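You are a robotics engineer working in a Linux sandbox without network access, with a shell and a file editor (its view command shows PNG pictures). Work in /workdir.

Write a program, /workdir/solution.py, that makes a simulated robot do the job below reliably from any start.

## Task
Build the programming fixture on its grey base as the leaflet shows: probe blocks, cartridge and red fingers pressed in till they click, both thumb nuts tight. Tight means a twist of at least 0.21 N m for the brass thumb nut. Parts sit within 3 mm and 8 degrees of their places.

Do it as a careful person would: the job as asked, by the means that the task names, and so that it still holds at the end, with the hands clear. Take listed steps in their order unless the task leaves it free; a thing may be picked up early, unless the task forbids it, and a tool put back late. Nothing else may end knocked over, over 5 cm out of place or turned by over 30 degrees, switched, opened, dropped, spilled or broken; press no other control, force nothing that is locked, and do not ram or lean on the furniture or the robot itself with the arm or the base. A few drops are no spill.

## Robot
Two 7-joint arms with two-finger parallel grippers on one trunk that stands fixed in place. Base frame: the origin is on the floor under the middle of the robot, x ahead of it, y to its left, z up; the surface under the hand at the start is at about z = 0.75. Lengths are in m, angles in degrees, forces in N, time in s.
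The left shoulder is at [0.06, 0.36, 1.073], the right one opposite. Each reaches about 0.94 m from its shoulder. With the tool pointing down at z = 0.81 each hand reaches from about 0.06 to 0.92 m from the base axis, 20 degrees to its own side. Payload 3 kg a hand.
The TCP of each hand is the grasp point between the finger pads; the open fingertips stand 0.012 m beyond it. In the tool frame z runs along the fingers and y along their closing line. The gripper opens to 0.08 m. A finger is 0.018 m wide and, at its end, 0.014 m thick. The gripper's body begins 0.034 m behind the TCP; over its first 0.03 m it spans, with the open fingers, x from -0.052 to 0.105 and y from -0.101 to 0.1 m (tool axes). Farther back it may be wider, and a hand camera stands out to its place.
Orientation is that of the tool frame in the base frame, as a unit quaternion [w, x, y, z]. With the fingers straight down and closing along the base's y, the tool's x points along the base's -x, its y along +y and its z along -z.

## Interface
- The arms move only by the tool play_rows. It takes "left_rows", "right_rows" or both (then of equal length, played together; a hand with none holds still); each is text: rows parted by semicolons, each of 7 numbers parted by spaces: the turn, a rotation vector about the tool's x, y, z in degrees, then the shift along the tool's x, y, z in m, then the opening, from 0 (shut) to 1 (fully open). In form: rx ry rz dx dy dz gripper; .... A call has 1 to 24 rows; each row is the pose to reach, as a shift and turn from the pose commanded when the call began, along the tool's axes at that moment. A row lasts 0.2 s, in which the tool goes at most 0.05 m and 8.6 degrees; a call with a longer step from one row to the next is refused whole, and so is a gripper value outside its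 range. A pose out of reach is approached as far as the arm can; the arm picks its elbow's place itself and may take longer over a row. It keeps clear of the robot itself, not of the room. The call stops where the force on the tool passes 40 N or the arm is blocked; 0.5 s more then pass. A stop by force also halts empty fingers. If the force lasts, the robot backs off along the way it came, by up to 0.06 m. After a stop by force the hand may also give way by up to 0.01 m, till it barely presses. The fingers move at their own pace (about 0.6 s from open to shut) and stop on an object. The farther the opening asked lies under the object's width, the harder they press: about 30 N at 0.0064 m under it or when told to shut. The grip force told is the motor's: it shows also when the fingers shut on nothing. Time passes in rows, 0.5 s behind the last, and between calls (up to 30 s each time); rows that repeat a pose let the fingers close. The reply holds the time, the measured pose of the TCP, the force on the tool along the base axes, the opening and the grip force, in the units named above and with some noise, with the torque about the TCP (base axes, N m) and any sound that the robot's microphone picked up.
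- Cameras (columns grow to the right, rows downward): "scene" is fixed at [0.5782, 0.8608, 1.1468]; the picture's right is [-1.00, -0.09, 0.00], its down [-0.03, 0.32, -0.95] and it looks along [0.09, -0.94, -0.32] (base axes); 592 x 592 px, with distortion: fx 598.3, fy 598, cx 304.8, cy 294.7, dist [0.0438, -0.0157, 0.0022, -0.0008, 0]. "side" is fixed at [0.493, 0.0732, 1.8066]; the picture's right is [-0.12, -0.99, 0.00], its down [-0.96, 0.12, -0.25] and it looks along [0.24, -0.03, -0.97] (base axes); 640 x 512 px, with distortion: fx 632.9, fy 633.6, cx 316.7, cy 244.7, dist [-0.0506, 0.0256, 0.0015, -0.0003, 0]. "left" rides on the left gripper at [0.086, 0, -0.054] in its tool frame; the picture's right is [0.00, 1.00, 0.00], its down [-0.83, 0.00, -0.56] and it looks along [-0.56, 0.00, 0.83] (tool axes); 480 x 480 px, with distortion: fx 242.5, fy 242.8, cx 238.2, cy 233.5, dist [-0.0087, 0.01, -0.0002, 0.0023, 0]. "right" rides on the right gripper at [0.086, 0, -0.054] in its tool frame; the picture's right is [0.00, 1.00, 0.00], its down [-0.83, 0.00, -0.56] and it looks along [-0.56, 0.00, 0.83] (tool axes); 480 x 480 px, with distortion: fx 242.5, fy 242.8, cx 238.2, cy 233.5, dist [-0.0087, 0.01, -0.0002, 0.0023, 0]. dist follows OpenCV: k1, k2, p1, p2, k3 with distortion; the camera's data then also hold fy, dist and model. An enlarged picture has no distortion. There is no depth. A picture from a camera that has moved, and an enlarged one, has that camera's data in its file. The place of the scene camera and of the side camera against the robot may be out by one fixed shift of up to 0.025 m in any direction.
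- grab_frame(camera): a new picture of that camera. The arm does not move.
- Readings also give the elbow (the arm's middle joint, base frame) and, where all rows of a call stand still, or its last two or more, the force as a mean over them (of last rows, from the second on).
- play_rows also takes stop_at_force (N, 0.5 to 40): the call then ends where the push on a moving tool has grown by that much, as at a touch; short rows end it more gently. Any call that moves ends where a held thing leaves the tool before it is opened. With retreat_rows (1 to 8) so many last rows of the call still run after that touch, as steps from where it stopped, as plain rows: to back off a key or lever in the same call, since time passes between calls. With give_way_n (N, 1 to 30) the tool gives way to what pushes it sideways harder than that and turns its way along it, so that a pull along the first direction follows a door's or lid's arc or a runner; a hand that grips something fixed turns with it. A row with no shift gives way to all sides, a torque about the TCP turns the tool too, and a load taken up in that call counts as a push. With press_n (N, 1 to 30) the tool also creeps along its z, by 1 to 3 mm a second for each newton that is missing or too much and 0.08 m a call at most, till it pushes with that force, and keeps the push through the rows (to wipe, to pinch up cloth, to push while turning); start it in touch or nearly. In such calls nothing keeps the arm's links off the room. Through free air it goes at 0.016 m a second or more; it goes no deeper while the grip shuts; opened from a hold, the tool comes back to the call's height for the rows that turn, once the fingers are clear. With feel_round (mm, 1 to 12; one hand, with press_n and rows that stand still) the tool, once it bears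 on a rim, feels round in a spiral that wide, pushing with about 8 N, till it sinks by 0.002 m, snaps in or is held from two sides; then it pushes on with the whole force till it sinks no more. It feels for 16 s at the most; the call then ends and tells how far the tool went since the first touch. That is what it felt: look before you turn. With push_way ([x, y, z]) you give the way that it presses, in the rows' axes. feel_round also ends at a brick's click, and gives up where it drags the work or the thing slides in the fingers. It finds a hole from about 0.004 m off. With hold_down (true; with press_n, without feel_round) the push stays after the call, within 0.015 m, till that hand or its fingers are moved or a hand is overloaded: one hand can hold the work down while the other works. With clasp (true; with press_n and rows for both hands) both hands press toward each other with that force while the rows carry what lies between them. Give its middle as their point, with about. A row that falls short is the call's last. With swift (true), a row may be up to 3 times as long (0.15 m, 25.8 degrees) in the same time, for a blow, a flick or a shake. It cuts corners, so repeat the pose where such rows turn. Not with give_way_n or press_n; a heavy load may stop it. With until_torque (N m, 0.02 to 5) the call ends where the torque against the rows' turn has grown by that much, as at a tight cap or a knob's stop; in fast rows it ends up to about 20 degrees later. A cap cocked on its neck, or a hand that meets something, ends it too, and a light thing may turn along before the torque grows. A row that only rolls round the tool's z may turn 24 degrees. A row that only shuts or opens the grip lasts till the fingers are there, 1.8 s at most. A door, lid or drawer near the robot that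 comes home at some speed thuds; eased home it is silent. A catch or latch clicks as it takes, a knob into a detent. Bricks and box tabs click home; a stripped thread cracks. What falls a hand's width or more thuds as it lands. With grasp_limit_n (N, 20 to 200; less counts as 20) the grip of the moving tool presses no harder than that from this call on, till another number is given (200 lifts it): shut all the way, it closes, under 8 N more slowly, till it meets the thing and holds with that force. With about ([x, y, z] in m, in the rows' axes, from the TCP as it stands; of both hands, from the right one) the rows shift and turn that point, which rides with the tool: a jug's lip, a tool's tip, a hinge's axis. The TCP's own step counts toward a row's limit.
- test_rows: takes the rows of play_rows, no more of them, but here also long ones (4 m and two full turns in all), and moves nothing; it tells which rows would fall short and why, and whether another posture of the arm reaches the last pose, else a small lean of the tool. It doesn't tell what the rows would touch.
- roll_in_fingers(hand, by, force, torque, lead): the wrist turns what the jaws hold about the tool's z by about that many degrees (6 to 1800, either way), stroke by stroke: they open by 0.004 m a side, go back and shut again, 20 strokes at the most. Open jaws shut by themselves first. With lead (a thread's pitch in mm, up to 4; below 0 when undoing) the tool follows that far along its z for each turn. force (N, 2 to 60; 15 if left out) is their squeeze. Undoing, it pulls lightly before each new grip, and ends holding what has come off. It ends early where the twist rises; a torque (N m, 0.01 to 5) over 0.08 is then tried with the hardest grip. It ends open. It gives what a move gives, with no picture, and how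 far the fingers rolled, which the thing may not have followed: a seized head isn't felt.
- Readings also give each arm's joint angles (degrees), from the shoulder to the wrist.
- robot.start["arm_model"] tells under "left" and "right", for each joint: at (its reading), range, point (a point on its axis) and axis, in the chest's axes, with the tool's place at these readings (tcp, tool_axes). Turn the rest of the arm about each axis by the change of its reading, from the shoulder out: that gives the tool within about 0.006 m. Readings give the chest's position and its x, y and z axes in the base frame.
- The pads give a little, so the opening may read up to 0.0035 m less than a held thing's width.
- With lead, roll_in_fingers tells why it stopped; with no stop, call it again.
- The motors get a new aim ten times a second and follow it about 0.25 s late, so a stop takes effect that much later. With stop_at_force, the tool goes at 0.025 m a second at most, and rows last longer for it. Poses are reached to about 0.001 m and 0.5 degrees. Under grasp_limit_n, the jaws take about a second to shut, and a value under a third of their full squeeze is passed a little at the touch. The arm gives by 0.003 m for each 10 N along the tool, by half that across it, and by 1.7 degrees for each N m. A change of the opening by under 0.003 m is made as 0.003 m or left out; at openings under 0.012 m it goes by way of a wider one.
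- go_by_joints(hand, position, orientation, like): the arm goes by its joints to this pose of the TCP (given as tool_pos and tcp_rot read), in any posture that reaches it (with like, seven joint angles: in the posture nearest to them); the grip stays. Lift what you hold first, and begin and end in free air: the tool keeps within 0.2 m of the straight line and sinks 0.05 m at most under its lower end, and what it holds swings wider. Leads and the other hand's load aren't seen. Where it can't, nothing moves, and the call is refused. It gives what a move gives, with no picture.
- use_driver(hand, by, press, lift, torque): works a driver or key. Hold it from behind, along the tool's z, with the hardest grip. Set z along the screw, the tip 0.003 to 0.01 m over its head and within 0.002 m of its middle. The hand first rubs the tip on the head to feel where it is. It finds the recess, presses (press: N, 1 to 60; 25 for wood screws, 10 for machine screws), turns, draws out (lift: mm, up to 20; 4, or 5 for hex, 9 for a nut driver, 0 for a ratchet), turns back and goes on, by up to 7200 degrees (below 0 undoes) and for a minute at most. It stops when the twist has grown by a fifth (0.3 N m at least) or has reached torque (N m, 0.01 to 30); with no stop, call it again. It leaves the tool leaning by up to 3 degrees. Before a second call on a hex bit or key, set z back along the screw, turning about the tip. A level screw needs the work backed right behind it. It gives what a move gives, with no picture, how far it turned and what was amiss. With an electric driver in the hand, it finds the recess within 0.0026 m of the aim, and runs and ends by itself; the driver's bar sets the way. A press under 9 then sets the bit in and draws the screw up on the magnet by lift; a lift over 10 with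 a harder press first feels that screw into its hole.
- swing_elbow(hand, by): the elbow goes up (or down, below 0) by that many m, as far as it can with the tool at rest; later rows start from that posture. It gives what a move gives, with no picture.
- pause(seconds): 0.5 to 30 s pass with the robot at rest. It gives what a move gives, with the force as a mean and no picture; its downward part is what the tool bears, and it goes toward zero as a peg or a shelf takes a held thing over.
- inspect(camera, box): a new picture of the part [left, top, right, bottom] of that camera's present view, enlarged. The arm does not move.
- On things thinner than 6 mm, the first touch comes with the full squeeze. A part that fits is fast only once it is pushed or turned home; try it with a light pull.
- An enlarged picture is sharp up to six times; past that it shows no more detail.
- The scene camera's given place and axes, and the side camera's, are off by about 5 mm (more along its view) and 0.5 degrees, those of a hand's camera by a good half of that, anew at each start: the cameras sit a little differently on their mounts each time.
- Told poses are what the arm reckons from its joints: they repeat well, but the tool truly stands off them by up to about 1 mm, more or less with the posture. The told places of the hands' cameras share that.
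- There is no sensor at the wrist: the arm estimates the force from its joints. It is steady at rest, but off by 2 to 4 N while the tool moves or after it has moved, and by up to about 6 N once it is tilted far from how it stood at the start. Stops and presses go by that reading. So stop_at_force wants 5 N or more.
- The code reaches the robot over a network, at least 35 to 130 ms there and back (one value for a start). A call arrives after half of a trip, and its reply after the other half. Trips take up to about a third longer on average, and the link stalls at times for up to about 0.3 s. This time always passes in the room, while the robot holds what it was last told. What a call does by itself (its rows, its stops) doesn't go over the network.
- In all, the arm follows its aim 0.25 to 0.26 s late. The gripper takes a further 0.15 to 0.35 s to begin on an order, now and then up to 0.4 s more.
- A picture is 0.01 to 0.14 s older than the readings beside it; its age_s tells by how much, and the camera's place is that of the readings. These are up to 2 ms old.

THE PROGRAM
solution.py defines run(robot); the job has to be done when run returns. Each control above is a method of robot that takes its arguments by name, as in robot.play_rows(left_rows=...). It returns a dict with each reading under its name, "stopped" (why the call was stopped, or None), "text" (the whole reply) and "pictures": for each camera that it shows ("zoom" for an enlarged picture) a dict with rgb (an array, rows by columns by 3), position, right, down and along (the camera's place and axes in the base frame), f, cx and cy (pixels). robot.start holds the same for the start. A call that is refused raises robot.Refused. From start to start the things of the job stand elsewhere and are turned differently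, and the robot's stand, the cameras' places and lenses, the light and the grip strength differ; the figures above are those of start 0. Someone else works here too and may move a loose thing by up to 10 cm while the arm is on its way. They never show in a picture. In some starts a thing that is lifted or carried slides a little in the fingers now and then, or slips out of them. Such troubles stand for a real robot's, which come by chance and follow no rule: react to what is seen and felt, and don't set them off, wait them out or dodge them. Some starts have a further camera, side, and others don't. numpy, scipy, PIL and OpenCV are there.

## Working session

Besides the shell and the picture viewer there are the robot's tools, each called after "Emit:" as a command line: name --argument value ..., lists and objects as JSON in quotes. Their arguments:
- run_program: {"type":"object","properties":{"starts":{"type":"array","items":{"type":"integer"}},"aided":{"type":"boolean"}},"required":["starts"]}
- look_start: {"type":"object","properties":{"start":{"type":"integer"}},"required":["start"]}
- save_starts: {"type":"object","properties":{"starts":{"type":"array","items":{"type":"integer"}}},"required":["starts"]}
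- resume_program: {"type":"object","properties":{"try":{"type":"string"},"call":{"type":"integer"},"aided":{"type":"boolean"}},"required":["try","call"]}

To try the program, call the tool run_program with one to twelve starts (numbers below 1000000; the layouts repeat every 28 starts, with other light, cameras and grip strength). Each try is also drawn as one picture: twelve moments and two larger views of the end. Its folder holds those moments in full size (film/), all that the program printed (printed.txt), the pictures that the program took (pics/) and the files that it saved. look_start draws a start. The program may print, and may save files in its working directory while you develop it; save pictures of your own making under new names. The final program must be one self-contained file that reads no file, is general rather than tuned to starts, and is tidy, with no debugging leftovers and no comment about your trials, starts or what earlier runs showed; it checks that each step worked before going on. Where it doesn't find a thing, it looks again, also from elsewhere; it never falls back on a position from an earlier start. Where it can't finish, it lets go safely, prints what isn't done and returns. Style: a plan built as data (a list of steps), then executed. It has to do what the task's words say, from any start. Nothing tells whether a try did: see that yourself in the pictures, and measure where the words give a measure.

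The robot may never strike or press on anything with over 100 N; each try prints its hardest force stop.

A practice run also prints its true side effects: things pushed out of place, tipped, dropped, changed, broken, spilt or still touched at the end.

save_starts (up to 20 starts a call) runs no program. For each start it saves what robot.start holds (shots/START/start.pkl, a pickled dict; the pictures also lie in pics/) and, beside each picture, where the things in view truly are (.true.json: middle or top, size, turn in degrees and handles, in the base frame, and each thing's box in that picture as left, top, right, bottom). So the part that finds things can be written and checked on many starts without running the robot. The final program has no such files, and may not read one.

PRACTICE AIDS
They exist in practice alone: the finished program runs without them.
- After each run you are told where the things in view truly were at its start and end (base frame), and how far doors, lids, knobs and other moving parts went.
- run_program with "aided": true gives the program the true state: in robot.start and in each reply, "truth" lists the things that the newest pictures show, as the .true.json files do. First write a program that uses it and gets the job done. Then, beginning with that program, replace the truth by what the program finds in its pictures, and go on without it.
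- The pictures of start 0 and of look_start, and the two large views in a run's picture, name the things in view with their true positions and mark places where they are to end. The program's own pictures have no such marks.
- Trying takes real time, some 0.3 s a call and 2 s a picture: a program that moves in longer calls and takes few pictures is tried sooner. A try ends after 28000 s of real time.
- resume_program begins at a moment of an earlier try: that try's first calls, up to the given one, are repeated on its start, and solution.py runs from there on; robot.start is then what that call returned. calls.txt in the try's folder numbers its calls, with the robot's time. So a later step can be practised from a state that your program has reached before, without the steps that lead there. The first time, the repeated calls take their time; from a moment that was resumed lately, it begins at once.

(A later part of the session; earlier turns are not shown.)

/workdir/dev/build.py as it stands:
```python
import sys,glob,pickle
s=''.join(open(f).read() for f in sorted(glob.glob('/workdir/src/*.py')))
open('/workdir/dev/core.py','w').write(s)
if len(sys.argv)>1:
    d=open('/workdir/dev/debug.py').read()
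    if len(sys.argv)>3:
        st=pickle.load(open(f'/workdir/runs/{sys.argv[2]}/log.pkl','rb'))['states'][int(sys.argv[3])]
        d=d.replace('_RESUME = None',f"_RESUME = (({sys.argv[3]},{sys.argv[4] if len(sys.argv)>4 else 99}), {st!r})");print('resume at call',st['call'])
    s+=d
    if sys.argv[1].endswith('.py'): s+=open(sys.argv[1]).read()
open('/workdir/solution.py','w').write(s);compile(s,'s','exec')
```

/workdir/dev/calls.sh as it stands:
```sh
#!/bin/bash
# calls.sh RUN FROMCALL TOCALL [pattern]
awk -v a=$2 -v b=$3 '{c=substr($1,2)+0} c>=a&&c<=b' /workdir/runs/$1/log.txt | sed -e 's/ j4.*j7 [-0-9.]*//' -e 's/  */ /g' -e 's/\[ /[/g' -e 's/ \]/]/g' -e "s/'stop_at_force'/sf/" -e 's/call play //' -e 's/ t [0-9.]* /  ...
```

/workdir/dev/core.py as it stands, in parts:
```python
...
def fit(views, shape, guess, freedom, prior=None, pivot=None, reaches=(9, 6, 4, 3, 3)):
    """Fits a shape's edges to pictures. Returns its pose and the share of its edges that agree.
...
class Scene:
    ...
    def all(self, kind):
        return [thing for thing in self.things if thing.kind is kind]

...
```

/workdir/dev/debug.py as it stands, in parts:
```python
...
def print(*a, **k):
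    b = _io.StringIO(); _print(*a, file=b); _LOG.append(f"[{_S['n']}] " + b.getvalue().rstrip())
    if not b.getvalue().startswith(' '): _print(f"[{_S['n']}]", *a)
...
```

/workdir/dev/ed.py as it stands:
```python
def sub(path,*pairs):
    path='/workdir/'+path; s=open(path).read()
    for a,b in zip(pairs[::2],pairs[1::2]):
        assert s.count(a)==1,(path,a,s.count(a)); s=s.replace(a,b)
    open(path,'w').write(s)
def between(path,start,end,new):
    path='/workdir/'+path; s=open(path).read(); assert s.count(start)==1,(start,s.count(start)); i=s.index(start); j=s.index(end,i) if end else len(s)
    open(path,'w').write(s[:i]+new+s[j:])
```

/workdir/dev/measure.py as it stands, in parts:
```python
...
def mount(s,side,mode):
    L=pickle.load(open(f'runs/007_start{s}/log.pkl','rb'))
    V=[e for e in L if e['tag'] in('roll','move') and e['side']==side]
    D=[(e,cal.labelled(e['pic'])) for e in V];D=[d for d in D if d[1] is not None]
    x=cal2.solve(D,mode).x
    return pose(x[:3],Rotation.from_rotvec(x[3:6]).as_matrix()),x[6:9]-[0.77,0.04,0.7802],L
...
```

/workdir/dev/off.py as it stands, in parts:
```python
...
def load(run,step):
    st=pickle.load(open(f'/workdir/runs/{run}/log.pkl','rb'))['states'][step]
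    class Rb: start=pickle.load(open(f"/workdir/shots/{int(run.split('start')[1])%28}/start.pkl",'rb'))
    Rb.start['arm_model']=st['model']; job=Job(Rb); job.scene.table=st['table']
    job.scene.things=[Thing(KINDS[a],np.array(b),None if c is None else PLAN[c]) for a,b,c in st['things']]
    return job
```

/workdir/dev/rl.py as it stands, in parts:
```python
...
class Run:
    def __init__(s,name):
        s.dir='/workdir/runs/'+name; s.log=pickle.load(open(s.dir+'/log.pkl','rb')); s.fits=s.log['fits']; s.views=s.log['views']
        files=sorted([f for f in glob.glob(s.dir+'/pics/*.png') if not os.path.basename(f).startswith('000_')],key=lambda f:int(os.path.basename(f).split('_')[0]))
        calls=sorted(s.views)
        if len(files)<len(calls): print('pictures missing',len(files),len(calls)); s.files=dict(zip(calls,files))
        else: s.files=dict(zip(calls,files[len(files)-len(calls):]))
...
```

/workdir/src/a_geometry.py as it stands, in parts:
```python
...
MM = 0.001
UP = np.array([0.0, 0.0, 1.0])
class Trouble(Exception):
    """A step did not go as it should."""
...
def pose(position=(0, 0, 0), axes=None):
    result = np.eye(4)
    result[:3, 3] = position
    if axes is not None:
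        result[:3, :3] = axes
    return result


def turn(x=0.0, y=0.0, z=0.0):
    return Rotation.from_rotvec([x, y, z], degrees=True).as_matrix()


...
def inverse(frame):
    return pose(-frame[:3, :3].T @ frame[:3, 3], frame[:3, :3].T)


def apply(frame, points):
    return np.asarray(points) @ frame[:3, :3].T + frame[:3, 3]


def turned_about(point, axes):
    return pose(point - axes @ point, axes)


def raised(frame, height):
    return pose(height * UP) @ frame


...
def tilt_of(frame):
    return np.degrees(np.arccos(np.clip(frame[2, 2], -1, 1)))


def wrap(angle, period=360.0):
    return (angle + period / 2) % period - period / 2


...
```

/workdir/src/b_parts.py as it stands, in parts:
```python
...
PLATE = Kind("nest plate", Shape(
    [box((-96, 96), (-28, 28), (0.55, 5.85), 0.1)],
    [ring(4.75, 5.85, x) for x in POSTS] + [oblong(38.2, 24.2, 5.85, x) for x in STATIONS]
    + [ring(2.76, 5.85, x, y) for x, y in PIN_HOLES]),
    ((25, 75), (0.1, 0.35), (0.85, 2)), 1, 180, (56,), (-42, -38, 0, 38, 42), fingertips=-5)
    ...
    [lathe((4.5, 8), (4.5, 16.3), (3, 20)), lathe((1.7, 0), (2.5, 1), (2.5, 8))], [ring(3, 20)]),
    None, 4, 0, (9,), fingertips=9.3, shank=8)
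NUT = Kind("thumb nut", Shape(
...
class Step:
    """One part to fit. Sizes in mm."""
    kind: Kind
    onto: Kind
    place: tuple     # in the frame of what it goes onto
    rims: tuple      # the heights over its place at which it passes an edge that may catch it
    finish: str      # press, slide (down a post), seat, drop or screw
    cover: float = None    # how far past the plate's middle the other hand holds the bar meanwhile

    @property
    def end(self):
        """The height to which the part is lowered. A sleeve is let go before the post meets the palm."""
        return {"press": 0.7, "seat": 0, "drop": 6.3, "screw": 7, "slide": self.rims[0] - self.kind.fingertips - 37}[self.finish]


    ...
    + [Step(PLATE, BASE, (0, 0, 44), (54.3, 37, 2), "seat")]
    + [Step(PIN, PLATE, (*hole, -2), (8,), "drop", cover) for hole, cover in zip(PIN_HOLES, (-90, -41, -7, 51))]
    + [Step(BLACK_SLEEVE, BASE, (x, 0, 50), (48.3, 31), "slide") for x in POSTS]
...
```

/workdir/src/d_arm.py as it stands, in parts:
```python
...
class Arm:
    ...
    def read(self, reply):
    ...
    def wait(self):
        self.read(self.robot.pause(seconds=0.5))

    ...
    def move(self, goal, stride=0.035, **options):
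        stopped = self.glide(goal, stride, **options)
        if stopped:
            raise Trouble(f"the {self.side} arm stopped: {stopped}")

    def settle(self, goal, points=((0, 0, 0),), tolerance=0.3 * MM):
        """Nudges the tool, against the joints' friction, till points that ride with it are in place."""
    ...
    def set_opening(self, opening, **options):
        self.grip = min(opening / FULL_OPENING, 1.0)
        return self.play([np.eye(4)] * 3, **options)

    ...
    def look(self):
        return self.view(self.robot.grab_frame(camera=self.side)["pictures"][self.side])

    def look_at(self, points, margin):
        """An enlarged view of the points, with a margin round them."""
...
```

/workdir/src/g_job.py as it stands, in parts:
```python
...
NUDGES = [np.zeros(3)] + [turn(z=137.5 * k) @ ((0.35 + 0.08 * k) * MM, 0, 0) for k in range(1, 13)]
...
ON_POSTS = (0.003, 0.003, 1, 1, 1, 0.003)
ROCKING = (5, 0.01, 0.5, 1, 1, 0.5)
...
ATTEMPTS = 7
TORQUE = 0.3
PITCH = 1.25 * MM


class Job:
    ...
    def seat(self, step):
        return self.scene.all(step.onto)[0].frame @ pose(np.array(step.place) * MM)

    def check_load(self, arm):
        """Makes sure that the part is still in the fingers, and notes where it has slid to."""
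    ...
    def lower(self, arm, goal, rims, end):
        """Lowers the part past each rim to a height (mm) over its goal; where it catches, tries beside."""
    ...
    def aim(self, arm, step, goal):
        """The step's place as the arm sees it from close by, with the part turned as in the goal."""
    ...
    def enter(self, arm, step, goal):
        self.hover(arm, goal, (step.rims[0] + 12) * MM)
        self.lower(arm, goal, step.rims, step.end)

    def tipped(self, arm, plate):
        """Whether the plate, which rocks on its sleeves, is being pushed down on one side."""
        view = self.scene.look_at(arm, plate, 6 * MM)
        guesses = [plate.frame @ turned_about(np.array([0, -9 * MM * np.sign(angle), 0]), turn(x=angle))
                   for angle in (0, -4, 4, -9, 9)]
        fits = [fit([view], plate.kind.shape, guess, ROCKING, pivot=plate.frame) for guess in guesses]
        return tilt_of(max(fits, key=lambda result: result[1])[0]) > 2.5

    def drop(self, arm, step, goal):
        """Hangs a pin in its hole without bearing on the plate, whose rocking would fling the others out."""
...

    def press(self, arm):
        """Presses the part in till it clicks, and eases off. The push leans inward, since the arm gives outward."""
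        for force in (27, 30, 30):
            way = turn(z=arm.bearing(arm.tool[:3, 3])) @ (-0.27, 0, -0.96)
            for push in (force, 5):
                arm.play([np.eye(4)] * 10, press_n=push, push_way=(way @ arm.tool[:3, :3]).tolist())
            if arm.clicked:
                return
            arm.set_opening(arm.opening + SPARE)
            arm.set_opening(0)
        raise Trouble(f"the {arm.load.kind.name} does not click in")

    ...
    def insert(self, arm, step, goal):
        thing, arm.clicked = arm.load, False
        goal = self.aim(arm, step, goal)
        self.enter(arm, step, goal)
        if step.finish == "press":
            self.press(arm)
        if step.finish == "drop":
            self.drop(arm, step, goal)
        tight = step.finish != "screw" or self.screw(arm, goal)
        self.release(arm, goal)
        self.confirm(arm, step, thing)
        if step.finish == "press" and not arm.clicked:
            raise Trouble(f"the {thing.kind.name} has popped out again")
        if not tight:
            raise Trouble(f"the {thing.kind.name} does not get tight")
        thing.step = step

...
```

View /workdir/dev/m.png

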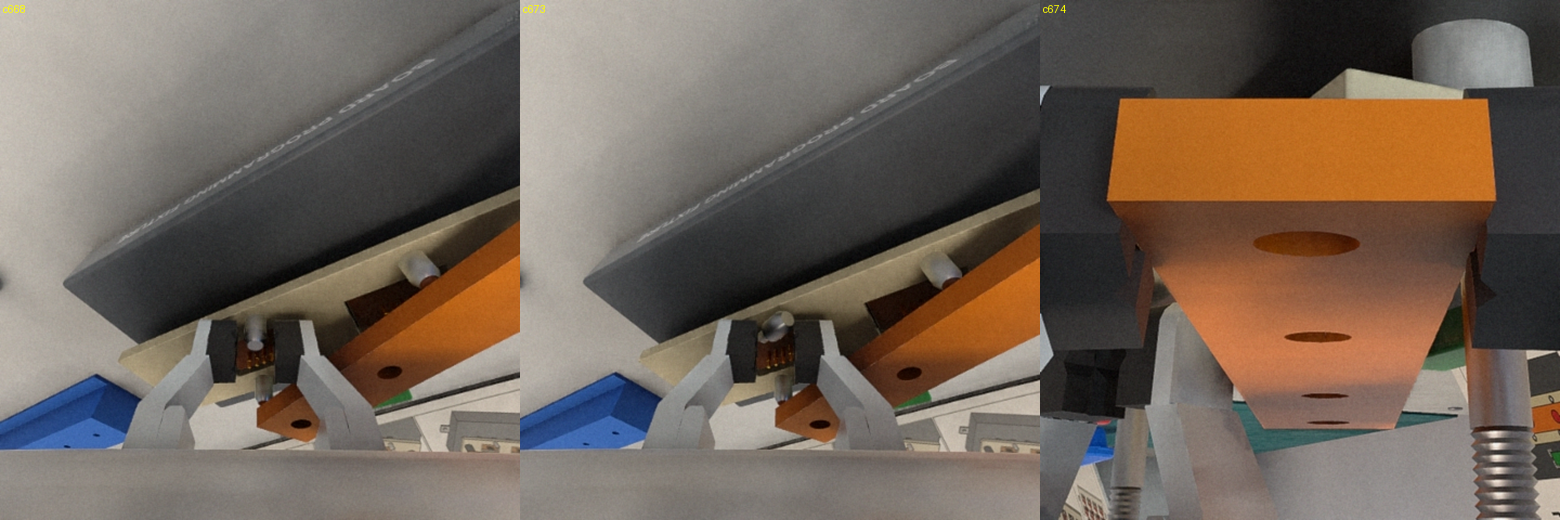

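```bash
cd /workdir && python3 - <<'E'
import sys; sys.path.insert(0,'dev')
from ed import *
between('src/g_job.py',"    def tipped(self","    def press(self",
'''    def lies_level(self, arm, plate):
        """Whether the plate, which rocks on its sleeves, is not being pushed down on one side."""
        view = self.scene.look_at(arm, plate, 6 * MM)
        guesses = [plate.frame @ turned_about(np.array([0, -9 * MM * np.sign(angle), 0]), turn(x=angle))
                   for angle in (0, -4, 4, -9, 9)]
        fits = [fit([view], plate.kind.shape, guess, ROCKING, pivot=plate.frame) for guess in guesses]
        print("   tilt", round(tilt_of(max(fits, key=lambda result: result[1])[0]), 2))
        if tilt_of(max(fits, key=lambda result: result[1])[0]) > 1.5:
            return False
        plate.frame, _ = fit([view], plate.kind.shape, plate.frame, ON_POSTS)
        return True

    def ease_in(self, arm, step, goal):
        """Lowers a pin in its hole till its head all but touches the plate."""
        plate = self.scene.all(step.onto)[0]
        for nudge in NUDGES:
            if self.lies_level(arm, plate):
                hole, pin = self.seat(step)[:3, 3], arm.tool @ arm.held
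                sight = pin[:3, 3] - apply(arm.tool, arm.mount[:3, 3])
                pin[:3, 3] += sight * ((hole - pin[:3, 3])[:2] @ sight[:2]) / (sight[:2] @ sight[:2])
                print("   along sight", (pin - arm.tool @ arm.held)[:3, 3] / MM, "off", (pin[:3, 3] - hole) / MM)
                arm.held = inverse(arm.tool) @ pin
                for height in (2 * MM, GAP):
                    arm.settle(pose(hole + height * UP, pin[:3, :3]) @ inverse(arm.held), [arm.held[:3, 3]], 0.15 * MM + height / 8)
                print("   ends", ((arm.tool @ arm.held)[:3, 3] - hole) / MM)
                if self.lies_level(arm, plate):
                    return
            arm.move(raised(arm.tool, 10 * MM), MM)
            self.enter(arm, step, pose(nudge) @ self.aim(arm, step, goal))
        raise Trouble(f"the {arm.load.kind.name} does not find its hole")

''')
sub('src/g_job.py',"            self.drop(arm, step, goal)","            self.ease_in(arm, step, goal)",'step.finish == "drop"','step.finish == "ease"',"TORQUE = 0.3\n","TORQUE = 0.3\nGAP = 0.3 * MM\n")
sub('src/b_parts.py','"drop": 6.3','"ease": 6.3','(8,), "drop", cover','(8,), "ease", cover',"seat, drop or screw","seat, ease or screw")
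E
cat > dev/x_roof.py <<'E'

_last = [None]
def _pins(arm, look=True):
    look and arm.look(); t = _S['truth']; t = t['things'] if isinstance(t, dict) else t
    p = [x for x in t if 'pin' in x['name'] and x['centre'][1] > -0.1]
    k = np.array([x['yaw'] for x in p])
    r = '' if _last[0] is None or len(k) != len(_last[0]) or abs(wrap(k - _last[0])).max() < 3 else f'KICK{abs(wrap(k - _last[0])).max():.0f}'; _last[0] = k
    return r + ''.join(f"T{x['tilt']}" for x in t if 'nest' in x['name'] and x['tilt']), any(x['tilt'] > 15 for x in p)
_ease0 = Job.ease_in
def _drop(self, arm, step, goal):
    global GAP
    out = []
    for k in range(14):
        if k: arm.set_opening(0); arm.move(raised(arm.tool, 6 * MM), MM); arm.wait(); self.check_load(arm)
        GAP = MM * (0.3, 0.1, -0.1, 0.3)[min(k, 3)]
        _ease0(self, arm, step, goal); q, bad = _pins(arm, False); arm.set_opening(0.0146); p, bad = _pins(arm); out.append(q + '|' + p)
        if bad: break
    print(' '.join(out), bad); self.check_load(self.arms['left'])
    raise SystemExit
Job.ease_in = _drop
_run0 = run
def run(robot):
    try: _run0(robot)
    except SystemExit: pass
E
python3 dev/build.py dev/x_roof.py 019_start12 9 9
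```

```text
resume at call 578
```

Emit:
resume_program --try "019_start12" --call 578 --aided true

```text
start 12: the program ran to its end; ended at 773 s after 147 calls; force stops 0; side effects: flash nest is still touched; flash bar is still touched; picture: runs/034_start12/film.png
truly, at the start (base frame, m): cream nest plate middle [0.642, 0.371, 0.769], turned -94.0 degrees; orange pressure bar middle [0.747, 0.364, 0.77], turned -94.0 degrees; short white sleeve middle [0.842, 0.437, 0.761], turned -94.0 degrees; long black sleeve middle [0.839, 0.385, 0.766], turned -94.0 degrees; short white sleeve middle [0.836, 0.333, 0.761], turned -94.0 degrees; long black sleeve middle [0.832, 0.281, 0.766], turned -94.0 degrees; steel locating pin middle [0.825, -0.179, 0.782], turned -86.0 degrees; steel locating pin middle [0.828, -0.219, 0.782], turned -86.0 degrees; steel locating pin middle [0.83, -0.259, 0.782], turned -86.0 degrees; steel locating pin middle [0.833, -0.298, 0.782], turned -86.0 degrees; brown probe block middle [0.725, -0.147, 0.762], turned -75.0 degrees; red pressure finger middle [0.836, -0.338, 0.773], turned -86.0 degrees; brass thumb nut middle [0.677, -0.141, 0.757], turned -84.0 degrees; brown probe block middle [0.747, -0.287, 0.762], turned -94.0 degrees; red pressure finger middle [0.839, -0.378, 0.773], turned -86.0 degrees; brass thumb nut middle [0.588, -0.137, 0.757], turned -114.0 degrees
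truly, at the end (base frame, m): cream nest plate middle [0.77, 0.041, 0.797], turned -90.0 degrees; orange pressure bar middle [0.761, 0.087, 0.817], turned -64.0 degrees; short white sleeve middle [0.77, -0.041, 0.787], turned -103.0 degrees; long black sleeve middle [0.84, 0.385, 0.766], turned -94.0 degrees; short white sleeve middle [0.769, 0.122, 0.787], turned -112.0 degrees; long black sleeve middle [0.833, 0.281, 0.766], turned -94.0 degrees; steel locating pin middle [0.749, 0.081, 0.802], turned -103.0 degrees; steel locating pin middle [0.79, 0.064, 0.802], turned -76.0 degrees; steel locating pin middle [0.79, 0.0, 0.802], turned -147.0 degrees; steel locating pin middle [0.708, 0.025, 0.785], turned 106.0 degrees; brown probe block middle [0.77, 0.072, 0.793], turned -90.0 degrees; red pressure finger middle [0.836, -0.338, 0.773], turned -86.0 degrees; brass thumb nut middle [0.677, -0.141, 0.757], turned -84.0 degrees; brown probe block middle [0.77, 0.008, 0.793], turned -91.0 degrees; red pressure finger middle [0.839, -0.378, 0.773], turned -86.0 degrees; brass thumb nut middle [0.588, -0.137, 0.757], turned -114.0 degrees
[724] | T1| T1|KICK135 True
real 160
```

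```bash
cd /workdir && grep -E "\]    (tilt|along|ends)" runs/034_start12/log.txt | sed -E 's/ +/ /g; s/along sight/S/' | tr '\n' ' ' | sed -E 's/\[[0-9]+\] (tilt|ends)/\1/g; s/\[([0-9]+)\] S/\n\1/g' | cut -c1-140
```

```text
tilt 0.29 
647 [ 0.18 -0.1 -0.19] off [-0.02 -0.04 5.54] ends [-0.04 -0.1 0.24] tilt 2.24 tilt 0.2 
665 [ 0.46 -0.27 -0.5 ] off [0.33 0.57 6.15] ends [0.02 0.04 0.65] tilt 0.26 tilt 0.27 
675 [ 0.23 -0.13 -0.25] off [0.05 0.08 6.04] ends [-0.02 0.08 -0.07] tilt 2.38 tilt 0.34 
698 [ 0.3 -0.17 -0.34] off [-0.1 -0.18 5.29] ends [ 0.17 -0.02 0.29] tilt 1.06 tilt 0.15 
711 [ 0.29 -0.17 -0.32] off [0.1 0.17 5.95] ends [ 0.16 -0.15 0.15] tilt 0.88 
```

```bash
cd /workdir && cat > dev/own.py <<'E'
import sys; sys.path.insert(0,'/workdir/dev')
from rl import *
H=np.array([(790,63),(790,-1),(750,81),(750,17)])
for r in sys.argv[1:]:
    L=pickle.load(open(r+'/log.pkl','rb')); V=L['views']; out=[];last=None
    for c in sorted(V):
        t=V[c]['truth']; t=t['things'] if isinstance(t,dict) else t
        P=[(np.array(x['centre'])*1e3,x['tilt']) for x in t or [] if 'pin' in x['name']]
        if np.hypot(*(V[c]['tool'][:2,3]-(0.77,0.04)))>0.07: continue
        s=''.join(n if any(np.abs(p[:2]-h).max()<2.5 and p[2]<803.5 and k<10 for p,k in P) else n.lower() if any(np.abs(p[:2]-h).max()<2.5 and p[2]<812 and k<10 for p,k in P) else '' for n,h in zip('ABCD',H))
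        s+='!'*sum(k>30 for p,k in P)
        if s!=last: out.append(s); last=s
    print(r[-11:],*out[:12])
E
python3 dev/own.py runs/019_* runs/030_* runs/017_*
```

```text
019_start10  a A Ab AB ABc !!! c!!! C!!!
019_start11 
019_start12  a A Ab AB ABc ABC ABCd !!!!
019_start13  a A Ab AB ABc ABC ABCd ABCD
019_start14  a A Ab AB ABc B!! Bc!! BC!!
019_start15  a A Ab AB ABc ABC ABCd ABCD
019_start16  a A Ab AB ABc ABC ABCd ABCD
019_start17  a A Ab AB ABc ABC ABCd !!!!
019_start18  a A Ab AB ABc B!! Bc!! BC!!
019_start19  a A Ab AB ABc !!! c!!! C!!!
030_start11  a A Ab AB ABc BC!
030_start20 
030_start22  a A Ab AB ABc ABC ABCd AD!!
030_start23  a A Ab A!
/017_start1  A AB ABC ABCD A!!
/017_start2  A AB C!! CD!! CD! A!!!
/017_start3  A AB ABC ABCd Ad!! AD!! !!!!
/017_start4  A AB abC C!! CD!!
/017_start5  a  A b AB ABC  d  d 
/017_start7  A AB B! BC! !!! C!!!
/017_start8  A AB ABC ABCd d ABCd d!!! D!!!
/017_start9  A AB B! BC! BCD!
```

```bash
cd /workdir && python3 - <<'E'
s=open('/workdir/dev/x_roof.py').read()
a=s.index("def _drop"); b=s.index("Job.ease_in = _drop")
s=s[:a]+'''def _drop(self, arm, step, goal):
    out = []; left = self.arms['left']; home = goal @ inverse(arm.held)
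    arm.move(raised(home, 3 * MM), MM); out.append(_pins(arm)[0])
    left.move(raised(left.tool, -4.2 * MM), 0.7 * MM); out.append('P' + _pins(arm)[0]); self.check_load(left); self.lies_level(arm, self.scene.all(PLATE)[0])
    for k in range(25):
        if k: arm.move(raised(home, 0.7 * MM), MM); arm.set_opening(0); arm.move(raised(home, 3.7 * MM), MM)
        q, bad = _pins(arm); arm.set_opening(0.0146); p, bad = _pins(arm); out.append(q + '|' + p)
        if bad: break
    print(' '.join(out), bad); self.check_load(left)
    raise SystemExit
'''+s[b:]
open('/workdir/dev/x_press.py','w').write(s)
E
python3 dev/build.py dev/x_press.py 019_start12 9 9
```

```text
resume at call 578
```

Emit:
resume_program --try "019_start12" --call 578 --aided true

```text
start 12: the program ran to its end; ended at 730 s after 98 calls; force stops 0; side effects: flash bar is still touched; picture: runs/035_start12/film.png
truly, at the start (base frame, m): cream nest plate middle [0.642, 0.371, 0.769], turned -94.0 degrees; orange pressure bar middle [0.747, 0.364, 0.77], turned -94.0 degrees; short white sleeve middle [0.842, 0.437, 0.761], turned -94.0 degrees; long black sleeve middle [0.839, 0.385, 0.766], turned -94.0 degrees; short white sleeve middle [0.836, 0.333, 0.761], turned -94.0 degrees; long black sleeve middle [0.832, 0.281, 0.766], turned -94.0 degrees; steel locating pin middle [0.825, -0.179, 0.782], turned -86.0 degrees; steel locating pin middle [0.828, -0.219, 0.782], turned -86.0 degrees; steel locating pin middle [0.83, -0.259, 0.782], turned -86.0 degrees; steel locating pin middle [0.833, -0.298, 0.782], turned -86.0 degrees; brown probe block middle [0.725, -0.147, 0.762], turned -75.0 degrees; red pressure finger middle [0.836, -0.338, 0.773],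 turned -86.0 degrees; brass thumb nut middle [0.677, -0.141, 0.757], turned -84.0 degrees; brown probe block middle [0.747, -0.287, 0.762], turned -94.0 degrees; red pressure finger middle [0.839, -0.378, 0.773], turned -86.0 degrees; brass thumb nut middle [0.588, -0.137, 0.757], turned -114.0 degrees
truly, at the end (base frame, m): cream nest plate middle [0.77, 0.04, 0.797], turned -90.0 degrees; orange pressure bar middle [0.761, 0.086, 0.816], turned -64.0 degrees; short white sleeve middle [0.769, -0.042, 0.787], turned -103.0 degrees; long black sleeve middle [0.84, 0.384, 0.766], turned -94.0 degrees; short white sleeve middle [0.769, 0.122, 0.787], turned -112.0 degrees; long black sleeve middle [0.833, 0.281, 0.766], turned -94.0 degrees; steel locating pin middle [0.75, 0.081, 0.802], turned -104.0 degrees; steel locating pin middle [0.79, 0.063, 0.802], turned -77.0 degrees; steel locating pin middle [0.79, -0.001, 0.802], turned -130.0 degrees; steel locating pin middle [0.709, 0.027, 0.785], turned 98.0 degrees; brown probe block middle [0.77, 0.072, 0.793], turned -90.0 degrees; red pressure finger middle [0.836, -0.338, 0.773], turned -86.0 degrees; brass thumb nut middle [0.677, -0.141, 0.757], turned -84.0 degrees; brown probe block middle [0.77, 0.008, 0.793], turned -91.0 degrees; red pressure finger middle [0.839, -0.378, 0.773], turned -86.0 degrees; brass thumb nut middle [0.588, -0.137, 0.757], turned -114.0 degrees
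real 113
```

```bash
cd /workdir && grep -E "\||tilt [0-9.]+$|pressure bar" runs/035_start12/log.txt | tail -7 | cut -c1-190; tail -14 runs/035_start12/log.txt | grep call | cut -c1-100;  python3 - <<'E'
import sys; sys.path.insert(0,'dev')
from rl import *
R=Run('035_start12')
for c in sorted(R.views)[-14:]:
    t=R.views[c]['truth']; t=t['things'] if isinstance(t,dict) else t
    print(c,[(round(x['centre'][2]*1e3),x['yaw'],x['tilt']) for x in t if 'pin' in x['name'] or 'nest' in x['name']])
print([x for x in t if 'pin' in x['name']][0])
E
```

```text
[648]    fit#30 lies_level nest plate 1 q=0.70 [769.47  41.04 797.9 ] yaw -89.61 tilt 7.1 d [-0.48 -0.25 -0.04] [ 1.9   0.   -0.07] true-err [-0.53  1.04  0.9 ] tilt 0
[648]    fit#31 lies_level nest plate 1 q=0.95 [769.2   40.91 797.98] yaw -89.52 tilt 4.3 d [-0.34  0.71  0.03] [-4.73 -0.    0.02] true-err [-0.8   0.91  0.98] tilt 0
[648]    tilt 0.41
[648]    fit#32 lies_level nest plate 1 q=0.99 [768.98  40.69 796.58] yaw -89.51 tilt 0.0 d [-0.13  0.13  0.  ] [-0.   -0.    0.03] true-err [-1.02  0.69 -0.42] tilt 0
[675]  P | |KICK42 | KICK11| KICK14|KICK174 True
[676]    fit#33 check_load pressure bar 1 q=0.55 [761.17  86.71 815.21] yaw -63.74 tilt 0.1 d [-0.    0.   -0.01] [-0.02 -0.01  0.  ] true-err [ 0.17  0.71 -0.79] tilt 1
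[676]    fit#34 check_load pressure bar 1 q=0.99 [761.12  86.68 816.03] yaw -63.78 tilt 0.6 d [-0.28 -0.06 -0.76] [-0.07 -0.57  0.06] true-err [0.12 0.68 0.03] tilt 1
[659]     call play r 3  t 716.2 [749.8  17.  814.1] F [-1.1, 0.6, 1.4] o 0.0077 39.7 j4 54.3 j7 56.
[660]     call play r 3  t 717.3 [749.4  16.9 816.5] F [-1.4, 0.2, 0.2] o 0.0077 40.2 j4 53.8 j7 56.
[662]     call play r 3  t 718.8 [749.4  16.9 816.5] F [-1.5, 0.0, 0.2] o 0.0147 0.1 j4 52.9 j7 56.0
[664]     call play r 3  t 720.0 [750.2  17.7 814.2] F [-1.7, -0.2, 0.4] o 0.0147 0.1 j4 52.9 j7 56.
[665]     call play r 3  t 721.6 [750.6  18.2 814.6] F [-1.1, -0.3, 1.1] o 0.0078 39.2 j4 52.7 j7 56
[666]     call play r 3  t 722.8 [749.3  16.8 816.7] F [-1.0, 0.3, -0.7] o 0.0078 40.1 j4 54.8 j7 56
[668]     call play r 3  t 724.3 [749.4  16.7 817.1] F [-1.5, 0.1, -0.3] o 0.0148 0.1 j4 54.2 j7 56.
[670]     call play r 4  t 725.7 [749.5  17.  813.5] F [-1.7, 0.0, 0.1] o 0.0148 0.0 j4 53.1 j7 56.3
[671]     call play r 3  t 727.3 [750.  18. 814.] F [-1.2, -0.4, 1.4] o 0.0077 40.5 j4 52.7 j7 56.4 
[672]     call play r 4  t 728.6 [749.4  17.1 816.4] F [-1.3, -1.1, 0.0] o 0.0077 40.2 j4 54.1 j7 56
[674]     call play r 3  t 730.3 [749.4  17.1 817.4] F [-1.1, -1.0, -0.2] o 0.0147 0.0 j4 54.2 j7 56
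646 [(797, -90.0, 0), (802, -107.0, 0), (802, -76.0, 0), (802, -147.0, 0), (804, -120.0, 0)]
647 [(797, -90.0, 0), (802, -107.0, 0), (802, -76.0, 0), (802, -147.0, 0), (804, -120.0, 0)]
648 [(797, -90.0, 0), (802, -107.0, 0), (802, -76.0, 0), (802, -147.0, 0), (804, -120.0, 0)]
649 [(797, -90.0, 0), (802, -107.0, 0), (802, -76.0, 0), (802, -147.0, 0), (804, -120.0, 0)]
651 [(797, -90.0, 0), (802, -107.0, 0), (802, -76.0, 0), (802, -147.0, 0), (802, -118.0, 0)]
655 [(797, -89.0, 0), (802, -106.0, 0), (802, -76.0, 0), (802, -147.0, 0), (805, -117.0, 0)]
657 [(797, -90.0, 0), (802, -107.0, 0), (802, -76.0, 0), (802, -147.0, 0), (802, -75.0, 0)]
661 [(797, -90.0, 0), (802, -107.0, 0), (802, -76.0, 0), (802, -147.0, 0), (804, -75.0, 1)]
663 [(797, -90.0, 0), (802, -107.0, 0), (802, -76.0, 0), (802, -147.0, 0), (802, -75.0, 0)]
667 [(797, -90.0, 0), (802, -105.0, 0), (802, -75.0, 0), (802, -136.0, 0), (804, -75.0, 2)]
669 [(797, -90.0, 0), (802, -105.0, 0), (802, -75.0, 0), (802, -136.0, 0), (802, -76.0, 0)]
673 [(797, -90.0, 0), (802, -105.0, 0), (802, -81.0, 0), (802, -150.0, 0), (804, -76.0, 0)]
675 [(797, -90.0, 0), (802, -104.0, 0), (802, -77.0, 0), (802, -130.0, 0), (785, 98.0, 90)]
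676 [(797, -90.0, 0), (802, -104.0, 0), (802, -77.0, 0), (802, -130.0, 0), (785, 98.0, 90)]
{'name': 'steel locating pin', 'centre': [0.75, 0.081, 0.802], 'size': [0.009, 0.009, 0.02], 'yaw': -104.0, 'tilt': 0, 'foot_top_z': [0.792, 0.812]}
```

```bash
cd /workdir && sed -i 's/fingertips=9.3, shank=8/fingertips=10.3, shank=8/' src/b_parts.py && python3 - <<'E'
s=open('/workdir/dev/x_roof.py').read()
a=s.index("def _drop"); b=s.index("Job.ease_in = _drop")
s=s[:a]+'''_MODE = (PRESS, GAP_, N)
def _drop(self, arm, step, goal):
    out = []; left = self.arms['left']; held = arm.held; plate = self.scene.all(PLATE)[0]
    if _MODE[0]: left.move(raised(left.tool, -_MODE[0] * MM), 0.7 * MM); left.wait(); self.check_load(left)
    for k in range(_MODE[2]):
        if k:
            arm.settle(pose(hole, pin[:3, :3]) @ inverse(held), [held[:3, 3]]); arm.set_opening(0); arm.held = held
            arm.move(raised(arm.tool, 4 * MM), MM); arm.wait(); self.check_load(arm)
        self.lies_level(arm, plate)
        hole, pin = self.seat(step)[:3, 3], arm.tool @ arm.held
        sight = pin[:3, 3] - apply(arm.tool, arm.mount[:3, 3])
        pin[:3, 3] += sight * ((hole - pin[:3, 3])[:2] @ sight[:2]) / (sight[:2] @ sight[:2])
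        arm.held = inverse(arm.tool) @ pin; pin[:3, :3] = goal[:3, :3]
        for height in (2 * MM, _MODE[1] * MM):
            arm.settle(pose(hole + height * UP, pin[:3, :3]) @ inverse(arm.held), [arm.held[:3, 3]], 0.2 * MM + max(height, 0) / 8)
        arm.wait(); q, bad = _pins(arm); arm.set_opening(0.0146); h = ((arm.tool @ arm.held)[2, 3] - hole[2]) / MM; p, bad = _pins(arm); out.append(f'{h:.1f}' + q + '|' + p)
        if bad: break
    print('R', ' '.join(out), bad); self.check_load(left)
    raise SystemExit
'''+s[b:]
open('/workdir/dev/x_mode.txt','w').write(s)
E
cat > dev/mode.sh <<'E'
cd /workdir; sed "s/(PRESS, GAP_, N)/($1, $2, $3)/" dev/x_mode.txt > dev/x_mode.py; python3 dev/build.py dev/x_mode.py 019_start12 9 9
E
sh dev/mode.sh 0 0.4 40
```

```text
resume at call 578
```

Emit:
resume_program --try "019_start12" --call 578 --aided true

```text
start 12: the program ran to its end; ended at 736 s after 163 calls; force stops 0; side effects: flash bar is still touched; picture: runs/036_start12/film.png
truly, at the start (base frame, m): cream nest plate middle [0.642, 0.371, 0.769], turned -94.0 degrees; orange pressure bar middle [0.747, 0.364, 0.77], turned -94.0 degrees; short white sleeve middle [0.842, 0.437, 0.761], turned -94.0 degrees; long black sleeve middle [0.839, 0.385, 0.766], turned -94.0 degrees; short white sleeve middle [0.836, 0.333, 0.761], turned -94.0 degrees; long black sleeve middle [0.832, 0.281, 0.766], turned -94.0 degrees; steel locating pin middle [0.825, -0.179, 0.782], turned -86.0 degrees; steel locating pin middle [0.828, -0.219, 0.782], turned -86.0 degrees; steel locating pin middle [0.83, -0.259, 0.782], turned -86.0 degrees; steel locating pin middle [0.833, -0.298, 0.782], turned -86.0 degrees; brown probe block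 middle [0.725, -0.147, 0.762], turned -75.0 degrees; red pressure finger middle [0.836, -0.338, 0.773], turned -86.0 degrees; brass thumb nut middle [0.677, -0.141, 0.757], turned -84.0 degrees; brown probe block middle [0.747, -0.287, 0.762], turned -94.0 degrees; red pressure finger middle [0.839, -0.378, 0.773], turned -86.0 degrees; brass thumb nut middle [0.588, -0.137, 0.757], turned -114.0 degrees
truly, at the end (base frame, m): cream nest plate middle [0.77, 0.04, 0.797], turned -90.0 degrees; orange pressure bar middle [0.761, 0.086, 0.817], turned -64.0 degrees; short white sleeve middle [0.77, -0.042, 0.787], turned -103.0 degrees; long black sleeve middle [0.84, 0.385, 0.766], turned -94.0 degrees; short white sleeve middle [0.769, 0.122, 0.787], turned -112.0 degrees; long black sleeve middle [0.833, 0.281, 0.766], turned -94.0 degrees; steel locating pin middle [0.75, 0.081, 0.802], turned -107.0 degrees; steel locating pin middle [0.79, 0.064, 0.802], turned -76.0 degrees; steel locating pin middle [0.79, -0.001, 0.802], turned -147.0 degrees; steel locating pin middle [0.793, -0.08, 0.755], turned -70.0 degrees; brown probe block middle [0.77, 0.072, 0.793], turned -90.0 degrees; red pressure finger middle [0.836, -0.338, 0.773], turned -86.0 degrees; brass thumb nut middle [0.677, -0.141, 0.757], turned -84.0 degrees; brown probe block middle [0.77, 0.008, 0.793], turned -91.0 degrees; red pressure finger middle [0.839, -0.378, 0.773], turned -86.0 degrees; brass thumb nut middle [0.588, -0.137, 0.757], turned -114.0 degrees
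[625] the right arm stopped: stopped in row 9 (right hand): the held thing left the tool; the commanded pose is now the measured one
[626] the locating pin slipped out of the fingers
[645] no locating pin is to be found
[664] no locating pin is to be found
[683] no locating pin is to be found
[702] no locating pin is to be found
[721] no locating pin is to be found
[740] no locating pin is to be found
[740] gave up
real 120
```

```bash
cd /workdir && sh dev/mode.sh 5 -0.5 40
```

```text
resume at call 578
```

Emit:
resume_program --try "019_start12" --call 578 --aided true

```text
start 12: the program ran to its end; ended at 1418 s after 989 calls; force stops 0; side effects: flash bar is still touched; picture: runs/037_start12/film.png
truly, at the start (base frame, m): cream nest plate middle [0.642, 0.371, 0.769], turned -94.0 degrees; orange pressure bar middle [0.747, 0.364, 0.77], turned -94.0 degrees; short white sleeve middle [0.842, 0.437, 0.761], turned -94.0 degrees; long black sleeve middle [0.839, 0.385, 0.766], turned -94.0 degrees; short white sleeve middle [0.836, 0.333, 0.761], turned -94.0 degrees; long black sleeve middle [0.832, 0.281, 0.766], turned -94.0 degrees; steel locating pin middle [0.825, -0.179, 0.782], turned -86.0 degrees; steel locating pin middle [0.828, -0.219, 0.782], turned -86.0 degrees; steel locating pin middle [0.83, -0.259, 0.782], turned -86.0 degrees; steel locating pin middle [0.833, -0.298, 0.782], turned -86.0 degrees; brown probe block middle [0.725, -0.147, 0.762], turned -75.0 degrees; red pressure finger middle [0.836, -0.338, 0.773], turned -86.0 degrees; brass thumb nut middle [0.677, -0.141, 0.757], turned -84.0 degrees; brown probe block middle [0.747, -0.287, 0.762], turned -94.0 degrees; red pressure finger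 middle [0.839, -0.378, 0.773], turned -86.0 degrees; brass thumb nut middle [0.588, -0.137, 0.757], turned -114.0 degrees
truly, at the end (base frame, m): cream nest plate middle [0.771, 0.039, 0.797], turned -90.0 degrees; orange pressure bar middle [0.762, 0.087, 0.839], turned -63.0 degrees; short white sleeve middle [0.769, -0.042, 0.787], turned -104.0 degrees; long black sleeve middle [0.84, 0.385, 0.766], turned -94.0 degrees; short white sleeve middle [0.77, 0.122, 0.787], turned -112.0 degrees; long black sleeve middle [0.833, 0.281, 0.766], turned -94.0 degrees; steel locating pin middle [0.751, 0.08, 0.802], turned -110.0 degrees; steel locating pin middle [0.79, 0.063, 0.802], turned -105.0 degrees; steel locating pin middle [0.79, -0.002, 0.802], turned -106.0 degrees; steel locating pin middle [0.657, 0.024, 0.755], turned -108.0 degrees; brown probe block middle [0.77, 0.072, 0.793], turned -90.0 degrees; red pressure finger middle [0.836, -0.338, 0.773], turned -86.0 degrees; brass thumb nut middle [0.677, -0.141, 0.757], turned -84.0 degrees; brown probe block middle [0.77, 0.008, 0.793], turned -91.0 degrees; red pressure finger middle [0.839, -0.378, 0.773], turned -86.0 degrees; brass thumb nut middle [0.588, -0.137, 0.757], turned -114.0 degrees
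[1432] the locating pin slipped out of the fingers
[1455] no locating pin is to be found
[1478] no locating pin is to be found
[1498] no locating pin is to be found
[1523] no locating pin is to be found
[1545] no locating pin is to be found
[1566] no locating pin is to be found
[1566] gave up
real 1278
```

```bash
cd /workdir && cat > dev/cyc.py <<'E'
import sys,re; sys.path.insert(0,'/workdir/dev')
from rl import *
r='/workdir/runs/'+sys.argv[1];V=pickle.load(open(r+'/log.pkl','rb'))['views'];last=None;out=''
for c in sorted(V):
    v=V[c];t=v['truth']; t=t['things'] if isinstance(t,dict) else t
    P=[x for x in t if 'pin' in x['name']]
    if v['side']!='right' or len(P)<4 or P[3]['centre'][1]<-0.1: continue
    k=np.array([x['yaw'] for x in P]);d=np.zeros(4) if last is None else abs((k-last+180)%360-180);last=k
    T=[x['tilt'] for x in t if 'nest' in x['name']]
    out+=(' O' if v['opening']>0.012 else '.')+(f"T{T[0]}" if T and T[0] else '')+(str(d.astype(int)).replace('  ',' ') if d.max()>5 else '')+(f"z{P[3]['centre'][2]*1e3-802:.0f}" if v['opening']>0.012 and P[3]['centre'][2]!=0.802 else '')
    if P[3]['tilt']>30: break
print(out,out.count('O'))
E
python3 dev/cyc.py 037_start12; sh dev/calls.sh 037_start12 1395 1432 | cut -c1-150 | grep -v fit# | tail -22; grep -E "^\[62[0-6]\]" runs/036_start12/log.txt | cut -c1-170
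```

```text
..[ 0 0 0 42]...T1 O.T1[ 0 1 15 0].T1.T1 OT1.T1[ 3 2 23 1].T1.T2 OT1.T1[ 0 23 5 1].T1.T8 O.[0 6 1 2]..T2 OT2z-1...T3 O...T4 O...T3 O...T5 O.[ 5 2 10 6]..T3 O...T4 O...T3 O...T4 O...T4 O...T4 O.[14 2 8 5]..T5 O...T3 O...T3 O...T4 O...T4 O.[0 1 1 7]..T4[0 0 8 0] O...T4 O.T1.T1.T5 O...T3 O...T3 O...T4 O...T4[ 0 0 13 0] O...T5 O.T3.T3.T4 O.T2.T2.T3 O...T3 O...T3[0 0 8 1] O...T4 O.T3.T3.T4 O...T4 O...T3 O O[ 5 0 1 33]z-47 37
[1408] r 1 {sf: 12} [750.8 16. 814.2] F [-1.2, 0.1, 3.0] o 0.0077 39.9 ['stops so far: 1, the hardest at 41 N']
[1409] r 1 {sf: 12} [750.7 16. 814.1] F [-1.4, 0.0, 3.6] o 0.0077 39.4 ['stops so far: 1, the hardest at 41 N']
[1410] r 1 {sf: 12} [750.8 16. 814.1] F [-1.5, 0.2, 3.8] o 0.0077 39.6 ['stops so far: 1, the hardest at 41 N']
[1411] r 1 {sf: 12} [751. 17.1 814.3] F [-2.3, -0.8, 4.9] o 0.0077 39.9 ['stops so far: 1, the hardest at 41 N']
[1412] r 1 {sf: 12} [751. 17.1 814.3] F [-2.6, -0.6, 5.2] o 0.0077 40.4 ['stops so far: 1, the hardest at 41 N']
[1413] r 1 {sf: 12} [750.8 17. 814.2] F [-1.2, 1.1, 5.2] o 0.0077 40.0 ['stops so far: 1, the hardest at 41 N']
[1414] r 1 {sf: 12} [750.9 16.9 814.2] F [-1.5, 0.9, 6.4] o 0.0077 40.1 ['stops so far: 1, the hardest at 41 N']
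[1415] r 1 {sf: 12} [750.9 16.8 814.2] F [-1.7, 0.8, 6.6] o 0.0077 39.7 ['stops so far: 1, the hardest at 41 N']
[1416] r 1 {sf: 12} [750.9 16.8 814.2] F [-1.7, 0.7, 6.5] o 0.0077 39.8 ['stops so far: 1, the hardest at 41 N']
[1419] r 3 [750.9 16.9 814.5] F [-0.9, 0.3, 1.0] o 0.0147 0.0 ['stops so far: 1, the hardest at 41 N']
[1421] r 1 {sf: 12} [750.6 15.5 812.] F [-0.4, 1.1, 3.1] o 0.0147 0.0 ['stops so far: 1, the hardest at 41 N']
[1422] r 1 {sf: 12} [751.9 15.8 814.3] F [-0.5, -0.2, 0.7] o 0.0147 0.0 ['stops so far: 1, the hardest at 41 N']
[1423] r 1 {sf: 12} [750.5 15.8 814.8] F [-0.6, -0.3, 0.4] o 0.0147 0.1 ['stops so far: 1, the hardest at 41 N']
[1424] r 1 {sf: 12} [751.8 15.9 815.3] F [-0.4, -0.5, 0.7] o 0.0147 0.2 ['stops so far: 1, the hardest at 41 N']
[1425] r 1 {sf: 12} [751.7 15.9 814.9] F [-0.4, -0.4, 0.5] o 0.0147 0.1 ['stops so far: 1, the hardest at 41 N']
[1426] r 1 {sf: 12} [750.9 17.1 814.9] F [-0.4, -0.4, 0.7] o 0.0147 0.0 ['stops so far: 1, the hardest at 41 N']
[1427] r 1 {sf: 12} [750.5 16. 814.9] F [-0.1, -0.5, 1.2] o 0.0147 0.1 ['stops so far: 1, the hardest at 41 N']
[1428] r 1 {sf: 12} [751.9 15.8 815.4] F [-0.4, -0.1, 0.9] o 0.0147 0.0 ['stops so far: 1, the hardest at 41 N']
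[1429] r 1 {sf: 12} [751.8 15.8 815.2] F [-0.4, -0.2, 0.8] o 0.0147 0.1 ['stops so far: 1, the hardest at 41 N']
[1430] r 3 [751.3 16.7 814.4] F [0.0, 0.1, 1.0] o 0.0 31.0 ['stops so far: 1, the hardest at 41 N']
[1431] r 5 [751.4 16.6 818.8] F [-0.2, -0.7, 0.7] o 0.0 31.0 ['stops so far: 1, the hardest at 41 N']
[1432] the locating pin slipped out of the fingers
[620]     call play r 3  t 683.0 [ 832.5 -298.   795.2] F [-0.1, -0.9, 1.3] o 0.0076 40.0 j4 59.6 j7 -1.3  ['stops so far: 1, the hardest at 41 N']
[621]    fit#17 measure locating pin 1 q=0.98 [ 832.14 -297.74  782.11] yaw -85.67 tilt 0.0 d [-0.2   0.03 -0.  ] [-0.   -0.   -0.64] true-err [-0.86  0.26  0.11] tilt 0
[622]     call play r 5  t 684.7 [ 832.4 -298.1  810.4] F [-0.5, -0.6, 1.0] o 0.0076 39.8 j4 60.4 j7 -1.3  ['stops so far: 1, the hardest at 41 N']
[623]    fit#18 check_load locating pin 1 q=0.95 [ 832.05 -297.84  797.31] yaw -85.67 tilt 0.0 d [-0. -0. -0.] [-0. -0.  0.] true-err [-0.95  0.16  0.31] tilt 0
[623]    fit#19 check_load locating pin 1 q=0.99 [ 832.54 -297.84  796.99] yaw -85.67 tilt 0.4 d [-0.49 -0.04  0.33] [ 0.2  -0.34 -0.  ] true-err [-0.46  0.16 -0.01] tilt
[624]     call play r 4  t 686.3 [ 833.  -298.2  883.6] F [-1.9, 0.4, 0.4] o 0.0076 39.6 j4 61.0 j7 -1.2  ['stops so far: 1, the hardest at 41 N']
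[625]     call play r 10  t 688.6 [764. -36. 883.] F [0.5, -0.9, 0.2] o 0.0 27.2 j4 61.1 j7 46.6 STOP ['heard: thud', 'stops so far: 1, the hardest at 41 N', 'stopped in 
[625] the right arm stopped: stopped in row 9 (right hand): the held thing left the tool; the commanded pose is now the measured one
[626]     call play r 3  t 689.7 [763.9 -35.8 883. ] F [0.5, -0.2, -0.3] o 0.0 27.6 j4 61.1 j7 46.6  ['stops so far: 1, the hardest at 41 N']
[626] the locating pin slipped out of the fingers
```

```bash
cd /workdir; sh dev/mode.sh 0 0.6 30
```

```text
resume at call 578
```

Emit:
resume_program --try "019_start12" --call 578 --aided true

```text
start 12: the program ran to its end; ended at 1104 s after 566 calls; force stops 0; side effects: flash bar is still touched; picture: runs/038_start12/film.png
truly, at the start (base frame, m): cream nest plate middle [0.642, 0.371, 0.769], turned -94.0 degrees; orange pressure bar middle [0.747, 0.364, 0.77], turned -94.0 degrees; short white sleeve middle [0.842, 0.437, 0.761], turned -94.0 degrees; long black sleeve middle [0.839, 0.385, 0.766], turned -94.0 degrees; short white sleeve middle [0.836, 0.333, 0.761], turned -94.0 degrees; long black sleeve middle [0.832, 0.281, 0.766], turned -94.0 degrees; steel locating pin middle [0.825, -0.179, 0.782], turned -86.0 degrees; steel locating pin middle [0.828, -0.219, 0.782], turned -86.0 degrees; steel locating pin middle [0.83, -0.259, 0.782], turned -86.0 degrees; steel locating pin middle [0.833, -0.298, 0.782], turned -86.0 degrees; brown probe block middle [0.725, -0.147, 0.762], turned -75.0 degrees; red pressure finger middle [0.836, -0.338, 0.773], turned -86.0 degrees; brass thumb nut middle [0.677, -0.141, 0.757], turned -84.0 degrees; brown probe block middle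 [0.747, -0.287, 0.762], turned -94.0 degrees; red pressure finger middle [0.839, -0.378, 0.773], turned -86.0 degrees; brass thumb nut middle [0.588, -0.137, 0.757], turned -114.0 degrees
truly, at the end (base frame, m): cream nest plate middle [0.769, 0.04, 0.797], turned -90.0 degrees; orange pressure bar middle [0.762, 0.086, 0.817], turned -63.0 degrees; short white sleeve middle [0.77, -0.042, 0.787], turned -104.0 degrees; long black sleeve middle [0.84, 0.385, 0.766], turned -94.0 degrees; short white sleeve middle [0.77, 0.122, 0.787], turned -112.0 degrees; long black sleeve middle [0.833, 0.281, 0.766], turned -94.0 degrees; steel locating pin middle [0.749, 0.081, 0.802], turned -113.0 degrees; steel locating pin middle [0.789, 0.063, 0.802], turned -75.0 degrees; steel locating pin middle [0.789, -0.001, 0.802], turned -136.0 degrees; steel locating pin middle [0.749, 0.017, 0.802], turned -135.0 degrees; brown probe block middle [0.77, 0.072, 0.793], turned -90.0 degrees; red pressure finger middle [0.836, -0.338, 0.773], turned -86.0 degrees; brass thumb nut middle [0.677, -0.141, 0.757], turned -84.0 degrees; brown probe block middle [0.77, 0.008, 0.793], turned -91.0 degrees; red pressure finger middle [0.839, -0.378, 0.773], turned -86.0 degrees; brass thumb nut middle [0.588, -0.137, 0.757], turned -114.0 degrees
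[1143] R -0.5| 1.2KICK10| 0.5| 0.5| 0.3| 0.5| 0.9| 0.7| 0.7| 0.8| 0.7KICK4| 0.4| 0.4KICK20| 0.4| 0.7| 0.5| 0.6| 0.6| 0.9| 0.2| 0.8| 0.3| 1.1| 0.4| 0.9KICK5| 0.6KICK9| 0.7| 0.7| 0.9| 0.7T1| False
real 647
```

```bash
cd /workdir; python3 dev/cyc.py 038_start12; sh dev/mode.sh 0 0.6 45; cat >> solution.py <<'E'
Job.cover = lambda self, step: None
_cl = Job.check_load
Job.check_load = lambda self, arm: arm.load and _cl(self, arm)
E
```

```text
..... O.[10 4 7 1].. O... O... O... O... O... O... O... O... O... O... O.[20 1 3 0].. O... O... O... O... O... O... O... O... O... O... O... O... O.[9 0 0 1].. O... O... O... O...T1 O 30
resume at call 578
```

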